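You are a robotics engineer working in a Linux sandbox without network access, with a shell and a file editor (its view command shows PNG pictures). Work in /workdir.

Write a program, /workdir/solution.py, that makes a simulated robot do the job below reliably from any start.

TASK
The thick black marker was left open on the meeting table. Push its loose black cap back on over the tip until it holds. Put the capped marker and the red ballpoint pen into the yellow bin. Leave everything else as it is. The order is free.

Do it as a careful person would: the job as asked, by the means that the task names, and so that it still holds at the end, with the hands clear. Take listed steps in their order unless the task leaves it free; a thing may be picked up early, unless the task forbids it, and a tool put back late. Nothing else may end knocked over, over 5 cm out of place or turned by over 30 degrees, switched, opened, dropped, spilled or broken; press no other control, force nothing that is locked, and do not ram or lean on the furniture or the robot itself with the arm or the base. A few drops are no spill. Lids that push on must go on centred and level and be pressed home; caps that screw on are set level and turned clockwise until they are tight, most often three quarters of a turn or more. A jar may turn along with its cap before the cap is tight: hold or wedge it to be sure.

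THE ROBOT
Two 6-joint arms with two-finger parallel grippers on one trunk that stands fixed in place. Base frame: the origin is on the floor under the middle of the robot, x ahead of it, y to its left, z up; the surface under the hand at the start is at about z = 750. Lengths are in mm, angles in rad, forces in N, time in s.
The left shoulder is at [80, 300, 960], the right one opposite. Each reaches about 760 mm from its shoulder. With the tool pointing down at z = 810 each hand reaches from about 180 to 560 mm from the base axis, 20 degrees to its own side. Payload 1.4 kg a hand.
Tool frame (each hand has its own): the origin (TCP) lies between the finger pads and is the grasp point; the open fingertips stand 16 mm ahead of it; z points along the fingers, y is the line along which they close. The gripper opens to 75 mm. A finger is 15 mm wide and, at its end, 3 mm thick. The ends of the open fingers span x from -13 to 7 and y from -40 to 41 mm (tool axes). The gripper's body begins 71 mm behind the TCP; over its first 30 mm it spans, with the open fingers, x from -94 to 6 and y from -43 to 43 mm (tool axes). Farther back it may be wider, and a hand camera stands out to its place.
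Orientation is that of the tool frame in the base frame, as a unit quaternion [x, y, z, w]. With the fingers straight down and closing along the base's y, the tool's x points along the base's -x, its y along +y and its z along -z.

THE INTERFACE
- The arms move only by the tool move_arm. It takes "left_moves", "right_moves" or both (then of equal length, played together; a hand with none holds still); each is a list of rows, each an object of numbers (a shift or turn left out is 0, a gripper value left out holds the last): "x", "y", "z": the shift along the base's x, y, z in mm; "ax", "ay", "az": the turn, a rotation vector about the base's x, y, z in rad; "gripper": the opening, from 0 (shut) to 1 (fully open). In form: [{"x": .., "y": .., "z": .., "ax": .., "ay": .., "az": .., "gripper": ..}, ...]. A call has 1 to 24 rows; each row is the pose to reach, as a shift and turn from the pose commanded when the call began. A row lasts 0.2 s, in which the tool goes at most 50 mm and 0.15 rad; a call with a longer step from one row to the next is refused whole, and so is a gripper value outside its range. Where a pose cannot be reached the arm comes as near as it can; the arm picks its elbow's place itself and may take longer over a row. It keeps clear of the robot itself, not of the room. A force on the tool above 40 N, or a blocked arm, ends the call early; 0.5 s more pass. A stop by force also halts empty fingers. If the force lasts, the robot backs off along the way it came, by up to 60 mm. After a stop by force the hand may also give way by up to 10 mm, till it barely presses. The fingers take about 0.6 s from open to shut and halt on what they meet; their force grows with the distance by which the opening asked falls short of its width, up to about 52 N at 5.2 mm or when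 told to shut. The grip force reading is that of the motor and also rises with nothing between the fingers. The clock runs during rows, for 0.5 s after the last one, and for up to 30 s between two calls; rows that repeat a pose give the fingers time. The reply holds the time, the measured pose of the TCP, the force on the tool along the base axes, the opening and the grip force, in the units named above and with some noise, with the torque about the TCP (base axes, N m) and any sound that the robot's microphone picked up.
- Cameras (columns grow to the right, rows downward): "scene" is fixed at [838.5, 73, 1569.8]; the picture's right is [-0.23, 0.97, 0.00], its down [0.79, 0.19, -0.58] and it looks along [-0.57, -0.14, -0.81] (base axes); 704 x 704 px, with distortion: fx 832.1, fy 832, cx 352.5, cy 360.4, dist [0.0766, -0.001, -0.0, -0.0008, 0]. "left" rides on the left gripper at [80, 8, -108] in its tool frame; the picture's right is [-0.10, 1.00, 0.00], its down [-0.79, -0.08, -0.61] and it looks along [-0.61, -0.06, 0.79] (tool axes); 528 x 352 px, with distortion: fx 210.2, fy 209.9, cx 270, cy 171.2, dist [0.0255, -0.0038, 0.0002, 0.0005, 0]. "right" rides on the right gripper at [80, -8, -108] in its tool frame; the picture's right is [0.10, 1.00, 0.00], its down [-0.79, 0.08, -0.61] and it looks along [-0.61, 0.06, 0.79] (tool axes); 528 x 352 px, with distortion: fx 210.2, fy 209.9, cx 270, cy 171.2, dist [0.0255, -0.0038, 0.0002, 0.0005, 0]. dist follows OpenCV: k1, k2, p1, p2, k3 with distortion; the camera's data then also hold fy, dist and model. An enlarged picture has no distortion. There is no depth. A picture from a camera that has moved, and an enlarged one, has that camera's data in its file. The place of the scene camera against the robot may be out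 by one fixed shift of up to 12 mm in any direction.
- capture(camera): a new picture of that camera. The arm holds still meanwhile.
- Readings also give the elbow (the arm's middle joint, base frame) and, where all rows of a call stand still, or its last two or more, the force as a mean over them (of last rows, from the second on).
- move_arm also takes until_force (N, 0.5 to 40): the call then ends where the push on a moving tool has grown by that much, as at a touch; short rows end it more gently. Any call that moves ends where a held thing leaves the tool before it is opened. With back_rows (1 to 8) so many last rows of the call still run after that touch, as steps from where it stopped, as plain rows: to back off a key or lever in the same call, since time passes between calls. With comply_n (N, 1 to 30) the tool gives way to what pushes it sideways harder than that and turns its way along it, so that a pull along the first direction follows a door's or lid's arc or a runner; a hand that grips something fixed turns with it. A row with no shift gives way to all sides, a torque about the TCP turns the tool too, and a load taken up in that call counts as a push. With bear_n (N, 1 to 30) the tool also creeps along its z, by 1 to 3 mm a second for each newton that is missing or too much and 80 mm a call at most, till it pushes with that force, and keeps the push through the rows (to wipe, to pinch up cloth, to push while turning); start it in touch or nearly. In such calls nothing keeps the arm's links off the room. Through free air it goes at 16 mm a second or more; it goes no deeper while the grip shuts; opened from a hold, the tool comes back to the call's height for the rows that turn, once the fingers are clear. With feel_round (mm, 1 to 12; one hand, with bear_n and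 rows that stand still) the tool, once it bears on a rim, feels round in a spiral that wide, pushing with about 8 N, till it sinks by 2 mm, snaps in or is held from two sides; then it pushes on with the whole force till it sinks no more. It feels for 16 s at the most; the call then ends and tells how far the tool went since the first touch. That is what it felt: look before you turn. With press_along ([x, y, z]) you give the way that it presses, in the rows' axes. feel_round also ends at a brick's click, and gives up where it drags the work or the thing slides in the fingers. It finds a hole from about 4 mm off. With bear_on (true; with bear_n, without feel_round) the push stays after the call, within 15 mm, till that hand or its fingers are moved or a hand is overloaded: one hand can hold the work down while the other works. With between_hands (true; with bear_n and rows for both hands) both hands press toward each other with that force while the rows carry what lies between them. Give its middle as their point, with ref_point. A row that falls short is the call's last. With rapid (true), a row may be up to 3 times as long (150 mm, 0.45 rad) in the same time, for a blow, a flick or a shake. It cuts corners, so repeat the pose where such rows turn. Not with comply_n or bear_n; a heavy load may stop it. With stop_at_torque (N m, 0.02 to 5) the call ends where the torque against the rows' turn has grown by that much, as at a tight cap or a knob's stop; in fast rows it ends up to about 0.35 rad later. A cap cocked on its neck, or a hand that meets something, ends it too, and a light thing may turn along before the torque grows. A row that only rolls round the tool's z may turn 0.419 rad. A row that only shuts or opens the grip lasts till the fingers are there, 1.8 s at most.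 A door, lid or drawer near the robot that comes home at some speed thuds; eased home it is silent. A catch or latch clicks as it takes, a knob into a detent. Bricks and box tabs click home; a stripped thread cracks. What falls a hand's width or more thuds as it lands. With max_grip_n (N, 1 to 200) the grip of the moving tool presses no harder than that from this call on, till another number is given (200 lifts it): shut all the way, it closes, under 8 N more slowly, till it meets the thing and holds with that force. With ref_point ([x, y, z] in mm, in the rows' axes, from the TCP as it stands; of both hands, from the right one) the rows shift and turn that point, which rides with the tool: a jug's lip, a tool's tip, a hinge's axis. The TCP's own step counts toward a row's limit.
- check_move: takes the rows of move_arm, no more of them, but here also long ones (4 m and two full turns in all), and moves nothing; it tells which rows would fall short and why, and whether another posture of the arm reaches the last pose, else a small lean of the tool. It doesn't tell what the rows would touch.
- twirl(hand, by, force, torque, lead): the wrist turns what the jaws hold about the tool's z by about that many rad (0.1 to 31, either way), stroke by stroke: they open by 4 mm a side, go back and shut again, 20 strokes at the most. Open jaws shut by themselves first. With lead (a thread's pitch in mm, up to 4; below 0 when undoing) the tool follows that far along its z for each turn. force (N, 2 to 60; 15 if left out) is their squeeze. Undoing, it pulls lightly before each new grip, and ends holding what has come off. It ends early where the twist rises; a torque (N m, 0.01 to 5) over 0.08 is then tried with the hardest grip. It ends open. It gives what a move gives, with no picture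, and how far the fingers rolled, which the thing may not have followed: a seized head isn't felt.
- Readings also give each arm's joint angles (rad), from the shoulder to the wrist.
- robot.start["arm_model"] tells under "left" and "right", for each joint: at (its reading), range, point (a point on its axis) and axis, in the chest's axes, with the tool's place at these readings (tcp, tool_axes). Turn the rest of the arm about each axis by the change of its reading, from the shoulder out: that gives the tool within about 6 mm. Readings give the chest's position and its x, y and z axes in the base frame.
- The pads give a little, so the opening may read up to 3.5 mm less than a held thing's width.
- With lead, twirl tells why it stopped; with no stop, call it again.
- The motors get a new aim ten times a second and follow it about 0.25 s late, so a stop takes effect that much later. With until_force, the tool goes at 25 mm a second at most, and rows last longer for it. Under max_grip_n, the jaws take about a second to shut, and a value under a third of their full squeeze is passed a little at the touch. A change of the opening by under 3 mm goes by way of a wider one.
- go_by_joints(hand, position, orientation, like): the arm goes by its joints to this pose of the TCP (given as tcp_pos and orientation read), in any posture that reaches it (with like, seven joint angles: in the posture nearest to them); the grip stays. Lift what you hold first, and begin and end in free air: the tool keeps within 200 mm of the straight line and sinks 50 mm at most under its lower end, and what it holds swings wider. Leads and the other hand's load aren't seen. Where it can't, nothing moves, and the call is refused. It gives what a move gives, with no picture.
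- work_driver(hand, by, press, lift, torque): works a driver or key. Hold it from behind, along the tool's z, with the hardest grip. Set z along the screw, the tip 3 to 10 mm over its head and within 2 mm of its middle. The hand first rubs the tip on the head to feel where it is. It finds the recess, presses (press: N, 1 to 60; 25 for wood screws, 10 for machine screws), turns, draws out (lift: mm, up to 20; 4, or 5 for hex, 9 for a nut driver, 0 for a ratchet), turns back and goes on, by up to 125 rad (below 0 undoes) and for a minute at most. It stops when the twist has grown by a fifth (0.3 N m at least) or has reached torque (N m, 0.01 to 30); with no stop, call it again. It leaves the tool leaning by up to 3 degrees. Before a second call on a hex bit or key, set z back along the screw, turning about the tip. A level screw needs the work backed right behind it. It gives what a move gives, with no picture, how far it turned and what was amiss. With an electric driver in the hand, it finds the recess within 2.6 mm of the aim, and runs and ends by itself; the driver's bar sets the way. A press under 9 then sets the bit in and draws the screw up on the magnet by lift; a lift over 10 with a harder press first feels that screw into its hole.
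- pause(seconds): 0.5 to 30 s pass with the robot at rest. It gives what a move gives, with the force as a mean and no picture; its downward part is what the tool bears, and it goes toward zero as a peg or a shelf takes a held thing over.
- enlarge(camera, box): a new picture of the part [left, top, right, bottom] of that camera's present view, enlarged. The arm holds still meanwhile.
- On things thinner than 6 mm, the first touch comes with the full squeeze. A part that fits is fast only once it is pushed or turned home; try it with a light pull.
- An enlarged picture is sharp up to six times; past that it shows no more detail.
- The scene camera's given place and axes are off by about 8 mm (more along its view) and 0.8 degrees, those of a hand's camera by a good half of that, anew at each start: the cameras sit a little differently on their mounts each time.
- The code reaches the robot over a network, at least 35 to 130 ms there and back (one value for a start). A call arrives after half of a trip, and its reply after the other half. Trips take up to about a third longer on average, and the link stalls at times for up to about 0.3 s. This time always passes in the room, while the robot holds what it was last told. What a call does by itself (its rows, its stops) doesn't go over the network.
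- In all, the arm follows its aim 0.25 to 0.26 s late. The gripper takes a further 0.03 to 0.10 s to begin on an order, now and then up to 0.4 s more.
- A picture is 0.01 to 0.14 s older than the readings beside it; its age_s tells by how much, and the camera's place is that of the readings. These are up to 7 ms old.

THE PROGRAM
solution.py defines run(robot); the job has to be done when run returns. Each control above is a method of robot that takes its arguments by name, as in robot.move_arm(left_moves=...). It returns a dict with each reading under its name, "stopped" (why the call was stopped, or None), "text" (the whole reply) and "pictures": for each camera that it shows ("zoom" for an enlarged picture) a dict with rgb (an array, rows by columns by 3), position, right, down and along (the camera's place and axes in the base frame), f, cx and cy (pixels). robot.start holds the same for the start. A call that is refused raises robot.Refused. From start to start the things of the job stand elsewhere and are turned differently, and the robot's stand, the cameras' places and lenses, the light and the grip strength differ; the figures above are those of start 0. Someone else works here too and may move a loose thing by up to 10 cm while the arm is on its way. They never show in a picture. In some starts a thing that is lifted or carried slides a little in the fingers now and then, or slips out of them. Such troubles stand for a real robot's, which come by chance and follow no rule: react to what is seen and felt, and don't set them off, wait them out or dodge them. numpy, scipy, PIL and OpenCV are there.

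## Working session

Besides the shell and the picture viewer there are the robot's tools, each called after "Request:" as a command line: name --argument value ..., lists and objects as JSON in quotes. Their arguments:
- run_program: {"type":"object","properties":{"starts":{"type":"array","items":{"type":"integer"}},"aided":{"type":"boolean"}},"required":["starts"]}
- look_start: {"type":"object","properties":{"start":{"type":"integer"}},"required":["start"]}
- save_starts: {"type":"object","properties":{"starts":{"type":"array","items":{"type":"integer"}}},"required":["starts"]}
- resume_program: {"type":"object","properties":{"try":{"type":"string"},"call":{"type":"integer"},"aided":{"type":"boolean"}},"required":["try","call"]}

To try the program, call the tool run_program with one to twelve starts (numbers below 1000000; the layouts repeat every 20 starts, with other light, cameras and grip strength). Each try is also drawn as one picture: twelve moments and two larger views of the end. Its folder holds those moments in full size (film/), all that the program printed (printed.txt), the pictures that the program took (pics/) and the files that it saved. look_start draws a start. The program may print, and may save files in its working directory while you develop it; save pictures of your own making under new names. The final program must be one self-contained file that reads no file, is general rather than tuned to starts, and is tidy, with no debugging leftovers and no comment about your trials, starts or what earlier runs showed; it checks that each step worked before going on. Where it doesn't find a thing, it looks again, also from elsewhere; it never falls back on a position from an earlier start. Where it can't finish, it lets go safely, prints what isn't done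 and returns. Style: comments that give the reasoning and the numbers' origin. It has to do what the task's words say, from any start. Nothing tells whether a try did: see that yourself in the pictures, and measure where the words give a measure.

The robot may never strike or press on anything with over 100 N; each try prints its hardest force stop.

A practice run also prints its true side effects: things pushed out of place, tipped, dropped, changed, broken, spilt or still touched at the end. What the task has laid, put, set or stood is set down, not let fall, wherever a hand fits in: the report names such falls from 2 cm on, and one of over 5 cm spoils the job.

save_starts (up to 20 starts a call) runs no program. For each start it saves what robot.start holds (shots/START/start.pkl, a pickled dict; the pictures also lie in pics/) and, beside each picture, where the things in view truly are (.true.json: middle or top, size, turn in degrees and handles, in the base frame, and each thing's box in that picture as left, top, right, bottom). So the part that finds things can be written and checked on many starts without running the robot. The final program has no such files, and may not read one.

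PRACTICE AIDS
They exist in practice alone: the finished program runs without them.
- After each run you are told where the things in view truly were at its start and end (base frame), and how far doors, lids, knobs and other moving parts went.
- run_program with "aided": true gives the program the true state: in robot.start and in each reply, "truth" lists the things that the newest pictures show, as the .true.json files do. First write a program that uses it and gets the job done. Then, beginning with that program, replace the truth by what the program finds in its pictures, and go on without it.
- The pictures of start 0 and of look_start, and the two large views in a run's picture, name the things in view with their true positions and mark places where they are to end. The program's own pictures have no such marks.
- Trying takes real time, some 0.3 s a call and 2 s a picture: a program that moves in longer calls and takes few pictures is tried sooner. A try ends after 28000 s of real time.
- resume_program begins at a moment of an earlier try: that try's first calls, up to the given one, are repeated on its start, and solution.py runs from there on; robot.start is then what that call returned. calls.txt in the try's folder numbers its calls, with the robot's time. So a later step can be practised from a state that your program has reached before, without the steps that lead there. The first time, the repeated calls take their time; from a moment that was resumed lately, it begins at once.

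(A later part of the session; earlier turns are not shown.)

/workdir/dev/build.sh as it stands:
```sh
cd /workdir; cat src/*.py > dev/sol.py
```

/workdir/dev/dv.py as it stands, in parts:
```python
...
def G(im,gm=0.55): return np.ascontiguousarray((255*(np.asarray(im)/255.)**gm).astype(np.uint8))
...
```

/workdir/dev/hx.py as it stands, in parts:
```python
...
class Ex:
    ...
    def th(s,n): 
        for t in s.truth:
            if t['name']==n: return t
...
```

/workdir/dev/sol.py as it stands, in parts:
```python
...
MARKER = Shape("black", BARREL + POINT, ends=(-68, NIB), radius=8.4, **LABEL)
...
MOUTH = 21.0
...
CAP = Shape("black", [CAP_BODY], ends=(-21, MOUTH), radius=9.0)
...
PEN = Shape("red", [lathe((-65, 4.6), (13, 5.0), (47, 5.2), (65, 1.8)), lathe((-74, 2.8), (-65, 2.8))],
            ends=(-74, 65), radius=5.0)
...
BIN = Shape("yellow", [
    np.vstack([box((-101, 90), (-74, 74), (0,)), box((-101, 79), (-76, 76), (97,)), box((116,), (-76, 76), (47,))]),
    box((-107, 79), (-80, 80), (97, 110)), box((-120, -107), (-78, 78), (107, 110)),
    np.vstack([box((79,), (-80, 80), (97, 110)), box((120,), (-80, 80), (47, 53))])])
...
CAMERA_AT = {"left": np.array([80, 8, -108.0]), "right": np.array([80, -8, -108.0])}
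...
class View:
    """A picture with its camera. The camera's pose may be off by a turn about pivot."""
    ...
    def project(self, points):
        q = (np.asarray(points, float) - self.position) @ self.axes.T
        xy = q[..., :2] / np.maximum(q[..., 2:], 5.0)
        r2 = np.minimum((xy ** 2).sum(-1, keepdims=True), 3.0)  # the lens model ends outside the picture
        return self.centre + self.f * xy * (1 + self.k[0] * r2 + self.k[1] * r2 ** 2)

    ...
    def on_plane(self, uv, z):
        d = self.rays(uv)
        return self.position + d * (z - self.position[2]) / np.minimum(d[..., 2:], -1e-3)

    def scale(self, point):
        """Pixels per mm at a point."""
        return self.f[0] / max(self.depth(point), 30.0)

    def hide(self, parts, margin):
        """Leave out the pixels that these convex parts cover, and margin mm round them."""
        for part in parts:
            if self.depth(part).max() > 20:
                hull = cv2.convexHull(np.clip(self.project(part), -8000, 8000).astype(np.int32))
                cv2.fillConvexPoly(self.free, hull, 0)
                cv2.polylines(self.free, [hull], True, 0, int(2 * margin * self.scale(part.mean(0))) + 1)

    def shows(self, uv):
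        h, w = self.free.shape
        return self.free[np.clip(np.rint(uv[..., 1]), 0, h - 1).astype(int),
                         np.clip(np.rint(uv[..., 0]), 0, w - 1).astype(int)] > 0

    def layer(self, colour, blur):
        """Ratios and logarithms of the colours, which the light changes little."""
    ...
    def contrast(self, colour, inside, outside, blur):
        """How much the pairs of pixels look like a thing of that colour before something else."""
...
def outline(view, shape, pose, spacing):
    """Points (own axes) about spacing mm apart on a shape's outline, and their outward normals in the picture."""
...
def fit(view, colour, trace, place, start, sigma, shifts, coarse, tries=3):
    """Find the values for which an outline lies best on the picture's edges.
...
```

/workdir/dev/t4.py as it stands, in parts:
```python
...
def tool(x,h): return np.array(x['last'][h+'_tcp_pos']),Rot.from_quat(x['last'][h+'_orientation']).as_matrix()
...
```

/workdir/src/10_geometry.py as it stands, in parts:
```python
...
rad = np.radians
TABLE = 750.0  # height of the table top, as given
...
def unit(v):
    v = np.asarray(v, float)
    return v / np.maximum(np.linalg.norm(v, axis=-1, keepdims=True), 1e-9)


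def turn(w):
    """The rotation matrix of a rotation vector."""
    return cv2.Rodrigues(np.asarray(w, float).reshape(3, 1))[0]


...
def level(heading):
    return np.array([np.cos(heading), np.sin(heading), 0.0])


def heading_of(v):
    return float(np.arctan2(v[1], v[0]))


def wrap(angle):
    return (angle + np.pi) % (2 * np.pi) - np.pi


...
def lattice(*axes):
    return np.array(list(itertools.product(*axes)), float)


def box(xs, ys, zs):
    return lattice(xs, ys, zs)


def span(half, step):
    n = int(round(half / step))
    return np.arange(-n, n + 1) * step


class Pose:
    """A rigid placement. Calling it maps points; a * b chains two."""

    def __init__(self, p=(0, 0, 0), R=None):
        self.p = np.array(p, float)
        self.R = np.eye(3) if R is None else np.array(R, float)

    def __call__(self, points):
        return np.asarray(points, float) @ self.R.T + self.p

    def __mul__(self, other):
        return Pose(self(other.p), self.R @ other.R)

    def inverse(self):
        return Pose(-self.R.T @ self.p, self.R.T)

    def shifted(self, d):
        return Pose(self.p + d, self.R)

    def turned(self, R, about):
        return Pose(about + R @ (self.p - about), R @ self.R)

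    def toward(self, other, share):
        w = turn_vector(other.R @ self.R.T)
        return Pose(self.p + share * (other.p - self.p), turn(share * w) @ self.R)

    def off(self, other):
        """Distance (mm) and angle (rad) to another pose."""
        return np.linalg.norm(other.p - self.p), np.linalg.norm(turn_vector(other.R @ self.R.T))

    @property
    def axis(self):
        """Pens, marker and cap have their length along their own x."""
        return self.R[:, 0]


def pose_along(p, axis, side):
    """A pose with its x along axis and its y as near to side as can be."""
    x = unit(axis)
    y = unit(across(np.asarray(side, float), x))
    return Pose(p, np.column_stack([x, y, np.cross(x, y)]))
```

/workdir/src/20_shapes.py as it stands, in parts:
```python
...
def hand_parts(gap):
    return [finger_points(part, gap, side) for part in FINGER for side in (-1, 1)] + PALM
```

View /workdir/pics/a.png

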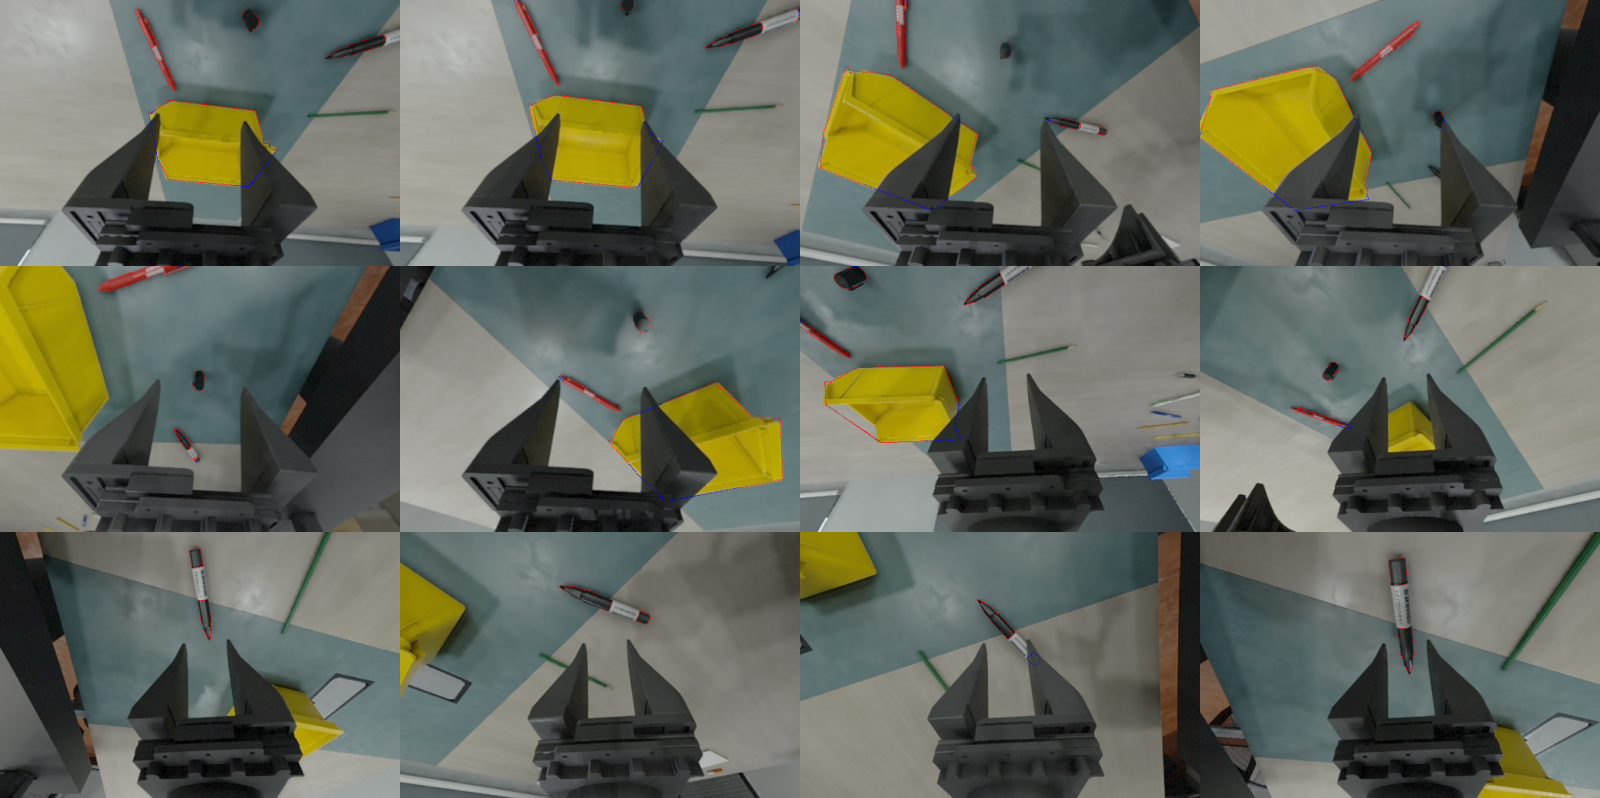

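```bash
cd /workdir
python3 - <<'EOF'
s=open('src/10_geometry.py').read()
s=s.replace('''    """The rotation matrix of a rotation vector."""
    return cv2.Rodrigues(np.asarray(w, float).reshape(3, 1))[0]
''','''    """The rotation matrix of a rotation vector, or a stack of them."""
    w = np.asarray(w, float)
    return cv2.Rodrigues(w.reshape(3, 1))[0] if w.ndim == 1 else Rotation.from_rotvec(w).as_matrix()


def turn_about(axis, angle):
    return turn(np.asarray(angle, float)[..., None] * axis)


def rotate(R, v):
    return (R @ np.asarray(v, float)[..., None])[..., 0]
''')
a=s.index('class Pose:'); b=s.index('    def shifted')
s=s[:a]+'''class Pose:
    """A rigid placement, or a stack of them. Calling it maps points; a * b chains two."""

    def __init__(self, p=(0, 0, 0), R=None):
        self.p = np.array(p, float)
        self.R = np.eye(3) if R is None else np.array(R, float)
        if self.p.ndim > 1 or self.R.ndim > 2:
            stack = np.broadcast_shapes(self.p.shape[:-1], self.R.shape[:-2])
            self.p, self.R = np.broadcast_to(self.p, stack + (3,)), np.broadcast_to(self.R, stack + (3, 3))

    def __call__(self, points):
        points = np.asarray(points, float)
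        return points @ self.R.swapaxes(-1, -2) + (self.p[..., None, :] if points.ndim > 1 else self.p)

    def __mul__(self, other):
        return Pose(self.p + rotate(self.R, other.p), self.R @ other.R)

    def __getitem__(self, index):
        return Pose(self.p[index], self.R[index])

    def inverse(self):
        back = self.R.swapaxes(-1, -2)
        return Pose(-rotate(back, self.p), back)

'''+s[b:]
s=s.replace("return Pose(about + R @ (self.p - about), R @ self.R)","return Pose(about + rotate(R, self.p - about), R @ self.R)")
s=s.replace("return self.R[:, 0]","return self.R[..., 0]")
s=s.replace('''    return np.array([np.cos(heading), np.sin(heading), 0.0])''','''    return np.stack([np.cos(heading), np.sin(heading), 0.0 * heading], -1)''')
s=s.replace("return float(np.arctan2(v[1], v[0]))","return np.arctan2(v[..., 1], v[..., 0])")
s+='''

def stack(poses):
    return Pose([pose.p for pose in poses], [pose.R for pose in poses])


def angle_about(axis, a, b):
    """The angle from a to b, seen along axis."""
    return np.arctan2(np.cross(a, b) @ axis, (a * b).sum(-1) - (a @ axis) * (b @ axis))
'''
open('src/10_geometry.py','w').write(s)
EOF
cat > src/35_search.py <<'EOF'


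# ---------------------------------------------------------------- finding things on the table

UPRIGHT = pose_along((0, 0, 0), -Z, X).R  # the cap on its mouth, with its clip toward the heading
WORK_AREA = (150, 780), (-520, 520)  # x and y within which an arm can pick a thing up


def resting(shape, x, y, heading, standing=False):
    """The pose of a shape that lies, or stands, on the table."""
    height = TABLE + (MOUTH if standing else shape.radius)
    return Pose(np.stack(np.broadcast_arrays(x, y, height), -1),
                turn_about(Z, heading) @ (UPRIGHT if standing else np.eye(3)))


def is_standing(pose):
    return abs(pose.axis[2]) > 0.7


def fit_on_table(view, shape, guess, slack, swing, coarse, tilt=(0, 0), tilt_sigma=0.01, tries=3):
    """Fit a shape near its guessed pose, within slack mm and swing rad. The result's pose is the level one."""
    def level_pose(v):
        return Pose(guess.p + v[:3], turn(v[3] * Z) @ guess.R)

    def place(v):  # to a camera that is tilted against its reading, the table seems tilted
        return level_pose(v).turned(turn((v[4], v[5], 0)), view.pivot)

    reach = max(abs(shape.ends[0]), 20) if shape.radius else 120
    shifts = lattice(span(slack, coarse), span(slack, coarse), [0], span(swing, 1.5 * coarse / reach), [0], [0])
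    # A hand's height reads up to 7 mm off.
    sigma = [2 * slack, 2 * slack, 4, max(2 * swing, 1e-3), tilt_sigma, tilt_sigma]
    found = fit(view, shape.colour, lambda pose: outline(view, shape, pose, reach / 40 + 0.5), place,
                [0, 0, 0, 0, *tilt], sigma, shifts, coarse, tries)
    if found:
        found.seeming, found.pose = found.pose, level_pose(found.values)
    return found


def rod_merits(view, shape, poses):
    """A quick test of many poses of a round thing: does it stand out along both sides and at both ends?"""
    sight = unit(poses.p - view.position)
    side = unit(np.cross(poses.axis, sight))[:, None]
    ahead = np.cross(sight[:, None], side)  # the way its axis runs in the picture
    cos = np.abs((poses.axis * sight).sum(-1))[:, None, None]
    low, high = shape.ends
    stations = np.r_[-59, np.linspace(2, high - 22, 5)] if shape.rings else np.linspace(low + 6, high - 6, 6)
    blur = 1.3 * view.scale(np.median(poses.p, 0))

    def test(inside, *outsides):
        inside, outsides = view.project(inside), [view.project(o) for o in outsides]
        strength = np.min([view.contrast(shape.colour, inside, o, blur) for o in outsides], 0)
        shown = np.all([view.shows(uv) for uv in [inside] + outsides], 0)
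        return np.where(shown, np.tanh(strength / 0.4), 0.3).mean(1)

    middle = poses(stations[:, None] * X)
    merit = test(middle, middle + side * (shape.radius + 5), middle - side * (shape.radius + 5))
    beyond = ahead * np.sign((ahead[:, 0] * poses.axis).sum(-1))[:, None, None] * (6 + shape.radius * cos)
    ends = test(poses([(low + 5) * X, (high - 7) * X]), poses([low * X, high * X]) + beyond * [[-1], [1]])
    if shape.rings:  # the white label between the black parts
        return 0.45 * merit + 0.2 * ends + 0.35 * test(poses([-59 * X, 3 * X]), poses([-42 * X, -12 * X]),
                                                       poses([-34 * X, -22 * X]))
    return 0.6 * merit + 0.4 * ends


def spot(view, shape, tilt=(0, 0), tilt_sigma=0.01, near=None):
    """All that looks like this shape on the table (within near = (place, mm), if given), the best first."""
    image = view.layer(shape.colour, 1.0)
    if shape.colour == "black":  # dark against what lies round it
        size = int(30 * view.f[0] / (view.position[2] - TABLE)) | 1
        dark = np.ascontiguousarray(image[..., 0])
        image = cv2.morphologyEx(dark, cv2.MORPH_CLOSE, np.ones((size, size), np.uint8)) - dark
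    pixels = np.argwhere((image > 0.3) & (view.free > 0))[:, ::-1]
    guesses = []
    for standing in (False, True) if shape is CAP else (False,):
        height = resting(shape, 0, 0, 0, standing).p[2]
        seeds = np.unique(np.rint(view.on_plane(pixels, height)[:, :2] / 3.5) * 3.5, axis=0)
        seeds = seeds[np.all([(seeds[:, i] > lo) & (seeds[:, i] < hi) for i, (lo, hi) in enumerate(WORK_AREA)], 0)]
        if near is not None:
            seeds = seeds[np.linalg.norm(seeds - near[0][:2], axis=1) < near[1]]
        if not len(seeds):
            continue
        seeds = seeds[::len(seeds) // 4000 + 1]
        headings = [0.0] if standing else np.arange(12) * np.pi / 12 if shape is CAP else np.arange(60) * np.pi / 30
        # A seed on the marker is taken as the middle of its black barrel.
        tried = [resting(shape, *seeds.T, h, standing) * Pose(-15 * X * bool(shape.rings)) for h in headings]
        merits = np.array([rod_merits(view, shape, poses) for poses in tried])
        for _ in range(3):
            h, k = np.unravel_index(merits.argmax(), merits.shape)
            if merits[h, k] < 0.5:
                break
            guesses.append((merits[h, k], tried[h][k]))
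            merits[:, np.linalg.norm(seeds - seeds[k], axis=1) < 0.6 * shape.ends[1] + 10] = 0
    found = []
    for merit, guess in guesses:
        coarse = max(2.0, 1.3 / view.scale(guess.p))
        swing = 0 if is_standing(guess) else 0.25 if shape is CAP else 0.06
        result = fit_on_table(view, shape, guess, 6 if shape is CAP else 12, swing, coarse, tilt, tilt_sigma, 1)
        if result and result.seen > 0.45:
            result.score = (result.score + merit) / 2
            found.append(result)
    return sorted(found, key=lambda result: -result.score)


def spot_bin(view, tilt=(0, 0), tilt_sigma=0.01):
    """The bin: first the pose whose shadow best covers the yellow patch, then its outline."""
    yellow = ((view.layer("yellow", 1.0) > 0.35) & (view.free > 0)).astype(np.uint8)
    yellow = cv2.morphologyEx(yellow, cv2.MORPH_OPEN, np.ones((7, 7), np.uint8))  # pencils are too thin
    pixels = np.argwhere(yellow)[::7, ::-1]
    if len(pixels) < 200:
        return None
    middle = np.median(view.on_plane(pixels, TABLE + 55), 0)
    patch, free = yellow[::4, ::4] > 0, view.free[::4, ::4] > 0
    corners = np.vstack(BIN.parts)

    def overlaps(places):
        out = []
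        for uv in view.project(resting(BIN, *places.T)(corners)) / 4:
            shadow = np.zeros(patch.shape, np.uint8)
            cv2.fillConvexPoly(shadow, cv2.convexHull(np.rint(np.clip(uv, -2000, 2000)).astype(np.int32)), 1)
            shadow = (shadow > 0) & free
            out.append((shadow & patch).sum() / (shadow | patch).sum())
        return np.array(out)

    places = lattice(middle[0] + span(75, 25), middle[1] + span(75, 25), np.arange(24) * np.pi / 12)
    first = places[overlaps(places).argmax()]
    best = None
    for quarter in range(4):  # turned by a quarter or a half, the bin looks much the same
        place = first + [0, 0, quarter * np.pi / 2]
        for step in (12, 5):
            places = place + lattice(span(2 * step, step), span(2 * step, step), span(step / 60, step / 120))
            place = places[overlaps(places).argmax()]
        found = fit_on_table(view, BIN, resting(BIN, *place), 10, 0.05, 5.0, tilt, tilt_sigma, 1)
        if found and found.seen > 0.25 and (best is None or found.score > best.score):
            best = found
    return best


def spot_clutter(view):
    """Places on the table where something small lies: what differs from the median of its surroundings."""
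    size = int(40 * view.f[0] / (view.position[2] - TABLE)) | 1
    picture = cv2.GaussianBlur(view.rgb, (0, 0), 1.0)
    ground = cv2.medianBlur(picture.astype(np.uint8), size).astype(np.float32)
    odd = np.abs(np.log((picture + 10) / (ground + 10))).max(2) > 0.4
    yellow = cv2.morphologyEx((view.layer("yellow", 1.0) > 0.2).astype(np.uint8), cv2.MORPH_OPEN, np.ones((7, 7)))
    pixels = np.argwhere(odd & (view.free > 0) & (cv2.dilate(yellow, np.ones((11, 11))) == 0))[:, ::-1]
    places = np.unique(np.rint(view.on_plane(pixels, TABLE + 4) / 10) * 10, axis=0)
    return places[np.all([(places[:, i] > lo) & (places[:, i] < hi) for i, (lo, hi) in enumerate(WORK_AREA)], 0)]
EOF
cat > src/40_arms.py <<'EOF'


# ---------------------------------------------------------------- the arms and the room round them

MOVING_JOINTS = [0, 1, 3, 4, 5, 6]  # the third of the seven readings is a stand-in
OTHER = {"left": "right", "right": "left"}
SIDE = {"left": 1, "right": -1}
PLATE = box((-40, 178), (-420, 420), (825, 893))  # what the arms stand on, measured in the scene pictures
COLUMN = box((-35, 75), (-45, 45), (893, 1700))


class Arm:
    """Kinematics from the given arm model: a swivel, three parallel hinges, a side hinge and a roll."""

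    def __init__(self, model, chest):
        self.at = np.array(model["at"])[MOVING_JOINTS]
        self.range = np.array(model["range"])[MOVING_JOINTS]
        self.axes = unit(np.array(model["axis"])[MOVING_JOINTS])
        self.points = np.array(model["point"])[MOVING_JOINTS] + chest
        self.tool = Pose(np.array(model["tcp"]) + chest,
                         Rotation.from_matrix(np.array(model["tool_axes"]).T).as_matrix())
        # The last two axes meet in the wrist.
        self.wrist = self.points[5] + self.axes[5] * ((self.points[4] - self.points[5]) @ self.axes[5])

    def forward(self, joints):
        pose = Pose()
        for axis, point, angle in zip(self.axes, self.points, np.moveaxis(joints - self.at, -1, 0)):
            pose = pose * Pose().turned(turn_about(axis, angle), point)
        return pose * self.tool

    def solve(self, tool):
        """For tool poses: the joints, how far (rad) they stay from their limits, and balls that cover the arm."""
        swivel_axis, hinge, _, _, side_axis, roll_axis = self.axes
        foot, shoulder, elbow, knuckle, housing, _ = self.points
        wrist = tool(self.tool.inverse()(self.wrist))
        swivel = angle_about(swivel_axis, self.wrist - foot, wrist - foot)
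        back = turn_about(swivel_axis, -swivel)
        rest = back @ tool.R @ self.tool.R.T
        pointing = rotate(rest, roll_axis)
        zero = np.arctan2(hinge @ roll_axis, hinge @ np.cross(side_axis, roll_axis))
        way = np.sign(np.cos(zero))
        side = way * (np.arcsin(np.clip(pointing @ hinge, -1, 1)) - np.arcsin(hinge @ roll_axis))
        side_turn = turn_about(side_axis, side)
        pitch = angle_about(hinge, rotate(side_turn, roll_axis), pointing)
        pitch_turn = turn_about(hinge, pitch)
        roll = angle_about(roll_axis, side_axis, rotate((pitch_turn @ side_turn).swapaxes(-1, -2) @ rest, side_axis))
        goal = foot + rotate(back, wrist - foot) - rotate(pitch_turn, self.wrist - knuckle) - shoulder
        upper, fore = elbow - shoulder, knuckle - elbow
        a, b, c = np.linalg.norm(upper), np.linalg.norm(fore), np.linalg.norm(goal, axis=-1)
        bend = np.arccos(np.clip((c * c - a * a - b * b) / (2 * a * b), -1, 1)) - angle_about(hinge, upper, fore)
        lift = angle_about(hinge, upper + rotate(turn_about(hinge, bend), fore), goal)
        joints = self.at + wrap(np.stack([swivel, lift, bend, pitch - lift - bend, side, roll], -1))
        spare = np.minimum(joints - self.range[:, 0], self.range[:, 1] - joints).min(-1)
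        spare = np.minimum(spare, (a + b - c) / 80)  # near full stretch, count 8 mm of reach as 0.1 rad
        elbow_now = shoulder + rotate(turn_about(hinge, lift), upper)
        centres = [shoulder + 0 * goal, (shoulder + elbow_now) / 2]
        centres += [elbow_now + share * (shoulder + goal - elbow_now) for share in (0, 0.25, 0.5, 0.75, 1)]
        centres.append(shoulder + goal + rotate(pitch_turn, housing - knuckle))
        centres = np.stack(centres, -2) - foot
        return joints, spare, foot + centres @ back


ARM_RADII = np.array([60, 50, 55, 45, 45, 45, 50, 44.0])


def hand_balls(hand, gap):
    """Balls (x, y, z, radius; tool axes) that cover a hand. The first eight are the fingertips."""
    tips = [[x, y, z, 1.5] for x, y, z in ((5, 1.5, 14.5), (-9, 1.5, 14.5), (2, 3, 0), (-17, 2, 0))]
    finger = [[0, 5, -15, 5], [-28, 3, -15, 3], [0, 11, -30, 6], [-40, 3, -28, 4], [0, 18, -45, 7],
              [-58, 4, -42, 4], [0, 25, -62, 7], [-30, 12, -45, 6], [-88, 7, -62, 6], [-45, 18, -62, 7]]
    balls = [[x, side * (y + gap / 2), z, r] for x, y, z, r in tips + finger for side in (-1, 1)]
    balls += [[x, y, -80, 11] for x in np.linspace(-85, -3, 5) for y in np.linspace(-35, 35, 5)]
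    balls += [[-44, 0, z, 33] for z in (-110, -135, -160)] + [[-88, 0, -112, 18]]
    camera = CAMERA_AT[hand] + [6, 0, -10]
    balls += [[*(camera + share * ([-20, 0, -125] - camera)), r] for share, r in ((0, 22), (0.3, 10), (0.5, 10), (0.7, 10))]
    return np.array(balls, float)


def thing_balls(shape):
    xs = np.linspace(shape.ends[0] + 5, shape.ends[1] - 5, 7)
    return np.column_stack([xs, 0 * xs, 0 * xs, 0 * xs + shape.radius])


def box_distance(points, corners):
    return np.linalg.norm(np.maximum(np.maximum(corners.min(0) - points, points - corners.max(0)), 0), axis=-1)


def bin_distance(points, bin_pose, enter):
    """Distance to the bin, which counts as solid unless the hand is to enter it. Overhangs reach the table."""
    x, y, z = np.moveaxis((points - bin_pose.p) @ bin_pose.R, -1, 0)
    top = np.maximum(z - 110, 0.81 * (x - 79) + 0.58 * (z - 110))  # the sides slope down to the low front
    gaps = np.stack([np.maximum(-120 - x, x - 120), np.abs(y) - 80, top])
    outside = np.linalg.norm(np.maximum(gaps, 0), axis=0) + np.minimum(gaps.max(0), 0)
    if not enter:
        return outside
    front = np.where(z < 60, 0.85 * (83 + 0.6 * np.maximum(z, 0) - x), np.hypot(116 - x, z - 55) * np.sign(116 - x))
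    return np.maximum(outside, np.minimum(np.minimum(x + 101, 72 - np.abs(y)), front))


def in_bin(point, bin_pose):
    x, y, _ = bin_pose.inverse()(point)
    return -103 < x < 110 and abs(y) < 75


def hand_over(heading, lean=0.0, tip=0.0):
    """Tool axes with the camera's side toward heading. Lean swings the fingers that way, tip swings them sideways."""
    down = np.diag([1.0, -1.0, -1.0])
    return turn_about(Z, heading) @ turn_about(X, tip) @ turn_about(Y, -np.asarray(lean)) @ down
EOF
cat > dev/t8.py <<'EOF'
from dv import *
import time
s=pickle.load(open('../shots/0/start.pkl','rb'))
for h in('left','right'):
    A=Arm(s['arm_model'][h],np.array(s['chest position'])); rng=np.random.default_rng(0)
    q=A.at+rng.uniform(-.5,.5,(2000,6))*[2,1,2,1,2,4]; t=time.time(); T=A.forward(q); j,sp,B=A.solve(T); print(h,np.abs(j-q).max(0).round(4),time.time()-t,B.shape, A.solve(A.tool)[2].round().tolist()[-3:])
print(hand_over(np.pi,0.3).round(2).tolist())
TR={'permanent marker':MARKER,'marker cap':CAP}
ims=[]
for i in range(20):
    s=pickle.load(open(f'../shots/{i}/start.pkl','rb')); th={}
    for c in('scene','left','right'):
        for t in json.load(open(f'../shots/{i}/pics/000_{c}.true.json'))['things']:
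            if t['centre'][1]<500: th[t['name']]=t
    arms={h:Arm(s['arm_model'][h],np.array(s['chest position'])) for h in OTHER}
    for c in('scene','right') if i%2 else ('scene','left'):
        v=View(s['pictures'][c]); v.hide([PLATE,COLUMN],15); t0=time.time()
        for h in OTHER:
            T=arms[h].tool
            v.hide([T(p) for p in hand_parts(75)],4 if h==c else 15)
        out=[]; im=G(v.rgb)
        f=spot_bin(v,tilt_sigma=.01 if c=='scene' else .05)
        if f: out.append('B %s %d %.2f %.2f'%((f.pose.p[:2]-th['parts bin']['centre'][:2]).round().astype(int),np.degrees(wrap(heading_of(f.pose.axis)-rad(th['parts bin']['yaw']))),f.score,f.seen))
        for nm,sh in(('permanent marker',MARKER),('ballpoint pen',PEN),('marker cap',CAP)):
            fs=spot(v,sh)
            out.append(nm[0]+':'+' '.join('%d/%s/%.2f'%(np.linalg.norm(f.pose.p[:2]-th[nm]['centre'][:2]),'S' if is_standing(f.pose) else int(np.degrees(heading_of(f.pose.axis))),f.score) for f in fs[:3 if sh is CAP else 2]))
            if sh is MARKER and fs and fs[0].score>.7: v.hide([fs[0].seeming(p) for p in sh.parts+sh.blank],3)
        print(i,c[0],' | '.join(out),'%.1fs'%(time.time()-t0))
EOF
sh dev/build.sh; cd dev; python3 t8.py
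```

```text
left [0.0002 0.0001 0.0002 0.0002 0.0002 0.0001] 0.012366533279418945 (2000, 8, 3) [[380.0, 302.0, 1144.0], [441.0, 302.0, 1126.0], [481.0, 302.0, 1053.0]]
right [0.0001 0.     0.     0.0001 0.0001 0.0001] 0.010927677154541016 (2000, 8, 3) [[381.0, -298.0, 1142.0], [441.0, -298.0, 1125.0], [481.0, -298.0, 1051.0]]
[[-0.96, 0.0, -0.3], [0.0, 1.0, 0.0], [0.3, 0.0, -0.96]]
0 s B [-18   8] 0 0.88 0.92 | p:15/-64/0.93 322/18/0.83 | b:17/19/0.89 | m:19/S/0.95 19/15/0.90 140/S/0.90 1.7s
0 l B [ 9 10] -178 0.93 0.38 | p:12/-64/0.87 482/-54/0.56 | b: | m:352/101/0.69 370/125/0.67 362/S/0.64 0.8s
1 s B [-7 -3] 0 0.90 1.00 | p:15/-64/0.95 356/-158/0.87 | b:23/-159/0.91 | m:13/S/0.99 363/98/0.91 364/S/0.91 1.4s
1 r B [-7  8] 2 0.74 0.45 | p:346/21/0.82 254/111/0.67 | b: | m:151/63/0.65 114/100/0.65 235/53/0.65 0.4s
2 s B [  1 -14] 0 0.95 0.71 | p:20/-66/0.95 369/-167/0.71 | b:70/19/0.61 31/19/0.49 | m:32/8/0.98 24/S/0.96 173/S/0.92 0.9s
2 l B [-11 -31] 178 0.80 0.29 | p:486/-41/0.76 397/-37/0.74 | b: | m:314/99/0.73 296/99/0.70 198/116/0.69 0.7s
3 s B [7 1] 0 0.91 1.00 | p:2/-65/0.91 372/98/0.73 | b:33/18/0.59 | m:0/S/0.95 155/16/0.93 6/41/0.92 1.2s
3 r B [-3  7] 2 0.90 0.42 | p:364/16/0.78 343/22/0.74 | b: | m:12/82/0.96 10/S/0.96 257/55/0.72 0.5s
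4 s B [ 1 -6] 0 0.95 1.00 | p:6/-65/0.94 383/95/0.73 | b:22/18/0.66 | m:6/S/0.99 1/-11/0.90 173/S/0.88 1.1s
4 l B [-3 -5] -1 0.97 0.31 | p:5/-66/0.87 226/41/0.66 | b: | m:211/175/0.81 308/126/0.77 342/98/0.70 0.6s
5 s B [-5 16] 0 0.88 1.00 | p:23/-64/0.97 336/18/0.86 | b:37/18/0.66 | m:27/32/0.98 19/S/0.96 143/18/0.94 1.4s
5 r B [-11   2] 0 0.85 0.33 | p:340/18/0.84 317/-142/0.80 | b: | m:321/0/0.83 306/-6/0.80 347/39/0.77 0.6s
6 s B [-12  -2] 0 0.90 1.00 | p:35/-64/0.94 340/-107/0.77 | b:29/19/0.93 | m:39/149/0.97 29/S/0.97 443/S/0.79 1.0s
6 l B [  4 -18] 0 0.95 0.45 | p:11/-63/0.80 275/-86/0.65 | b: | m:211/25/0.81 197/59/0.76 347/99/0.66 0.5s
7 s B [-8  0] 0 0.92 0.81 | p:3/-66/0.96 345/-159/0.84 | b:23/-161/0.88 | m:150/18/0.89 161/S/0.86 157/19/0.84 1.1s
7 r B [-14  38] -91 0.81 0.29 | p:338/20/0.87 337/15/0.67 | b: | m:209/73/0.79 205/S/0.66 245/4/0.61 0.5s
8 s B [-29  40] -1 0.79 1.00 | p:47/-64/0.91 320/15/0.87 | b:33/18/0.85 70/-162/0.69 | m:48/141/0.99 34/S/0.97 138/20/0.92 1.6s
8 l B [31  2] 2 0.88 0.39 | p:12/-63/0.86 328/146/0.67 | b: | m:219/156/0.81 218/126/0.74 213/S/0.74 0.7s
9 s B [-5 11] 0 0.95 1.00 | p:13/-65/0.94 331/-159/0.83 | b:10/19/0.91 | m:13/S/0.96 15/-8/0.85 167/S/0.81 1.3s
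9 r B [ 4 -1] -1 0.93 0.30 | p:347/-159/0.79 338/28/0.67 | b: | m:205/0/0.76 147/-3/0.72 180/174/0.68 0.6s
10 s B [ 32 -10] 0 0.87 1.00 | p:14/-65/0.95 351/-158/0.79 | b:15/19/0.90 | m:167/S/0.82 185/17/0.78 351/100/0.76 1.4s
10 l B [-14 -33] 87 0.77 0.32 | p:11/-67/0.89 193/0/0.69 | b: | m:175/167/0.84 192/166/0.81 148/37/0.76 0.8s
11 s B [-23   8] 0 0.90 0.91 | p:18/-64/0.93 323/20/0.88 | b:18/20/0.86 | m:18/S/0.96 133/19/0.92 23/21/0.90 1.5s
11 r B [-23  36] -89 0.76 0.28 | p:342/19/0.79 345/-163/0.78 | b: | m:145/-7/0.64 125/81/0.59 189/-7/0.57 0.6s
12 s B [-12  -2] 0 0.93 1.00 | p:30/-65/0.92 442/-86/0.76 | b: | m:23/S/0.96 34/150/0.91 354/103/0.87 1.4s
12 l B [ 29 -20] -97 0.86 0.40 | p:304/-10/0.72 382/134/0.66 | b: | m:180/113/0.88 166/122/0.74 345/97/0.69 0.9s
13 s B [7 4] 0 0.87 1.00 | p:2/-64/0.93 348/-163/0.87 | b:6/19/0.90 65/15/0.55 | m:2/S/0.98 9/6/0.94 155/S/0.94 1.0s
13 r B [ 17 -12] -3 0.85 0.46 | p:357/-171/0.75 350/8/0.65 | b: | m:13/91/0.84 14/S/0.84 331/-6/0.60 0.5s
14 s B [ 6 -3] 0 0.89 1.00 | p:13/-65/0.95 380/-79/0.81 | b:74/19/0.48 | m:15/S/0.96 25/29/0.96 162/18/0.92 1.4s
14 l B [-23 -18] 88 0.61 0.31 | p:6/-65/0.89 233/23/0.68 | b: | m:214/-176/0.77 273/99/0.68 304/100/0.68 0.7s
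15 s B [ 3 16] 0 0.90 0.89 | p:24/-64/0.94 321/26/0.83 | b:21/19/0.88 | m:34/14/0.93 137/18/0.93 141/S/0.89 1.1s
15 r B [-18 -40] -88 0.71 0.36 | p:350/-167/0.73 344/13/0.67 | b: | m:372/0/0.71 135/113/0.63 162/114/0.62 0.4s
16 s B [-6 11] 0 0.97 1.00 | p:19/-65/0.88 331/-163/0.84 | b:13/19/0.85 55/-162/0.74 | m:16/S/0.99 363/88/0.88 20/165/0.87 1.0s
16 l B [1 6] 179 0.92 0.37 | p:6/-65/0.85 72/1/0.71 | b: | m:196/7/0.76 215/-173/0.74 187/126/0.71 0.6s
17 s B [-14  -2] 0 0.93 1.00 | p:19/-64/0.95 450/-88/0.74 | b:27/-160/0.78 | m:22/144/0.92 13/S/0.92 448/90/0.78 0.9s
17 r B [-17  16] 93 0.60 0.26 | p:357/-157/0.83 355/15/0.69 | b: | m:143/120/0.71 231/14/0.62 171/8/0.60 0.4s
18 s B [17  3] 0 0.84 0.91 | p:4/-65/0.93 352/-159/0.87 | b:17/19/0.70 68/-160/0.53 | m:22/28/0.96 162/19/0.93 9/S/0.90 1.2s
18 l B [-49 -13] 88 0.74 0.31 | p:169/26/0.70 121/90/0.67 | b: | m:189/112/0.90 219/8/0.82 259/-173/0.79 0.6s
19 s B [7 9] 0 0.89 1.00 | p:339/-162/0.80 7/-77/0.73 | b: | m:17/S/0.95 14/159/0.95 260/132/0.82 0.8s
19 r B [48  3] 89 0.88 0.32 | p:337/-157/0.78 346/-157/0.68 | b: | m:189/2/0.73 176/2/0.73 238/5/0.71 0.5s
```

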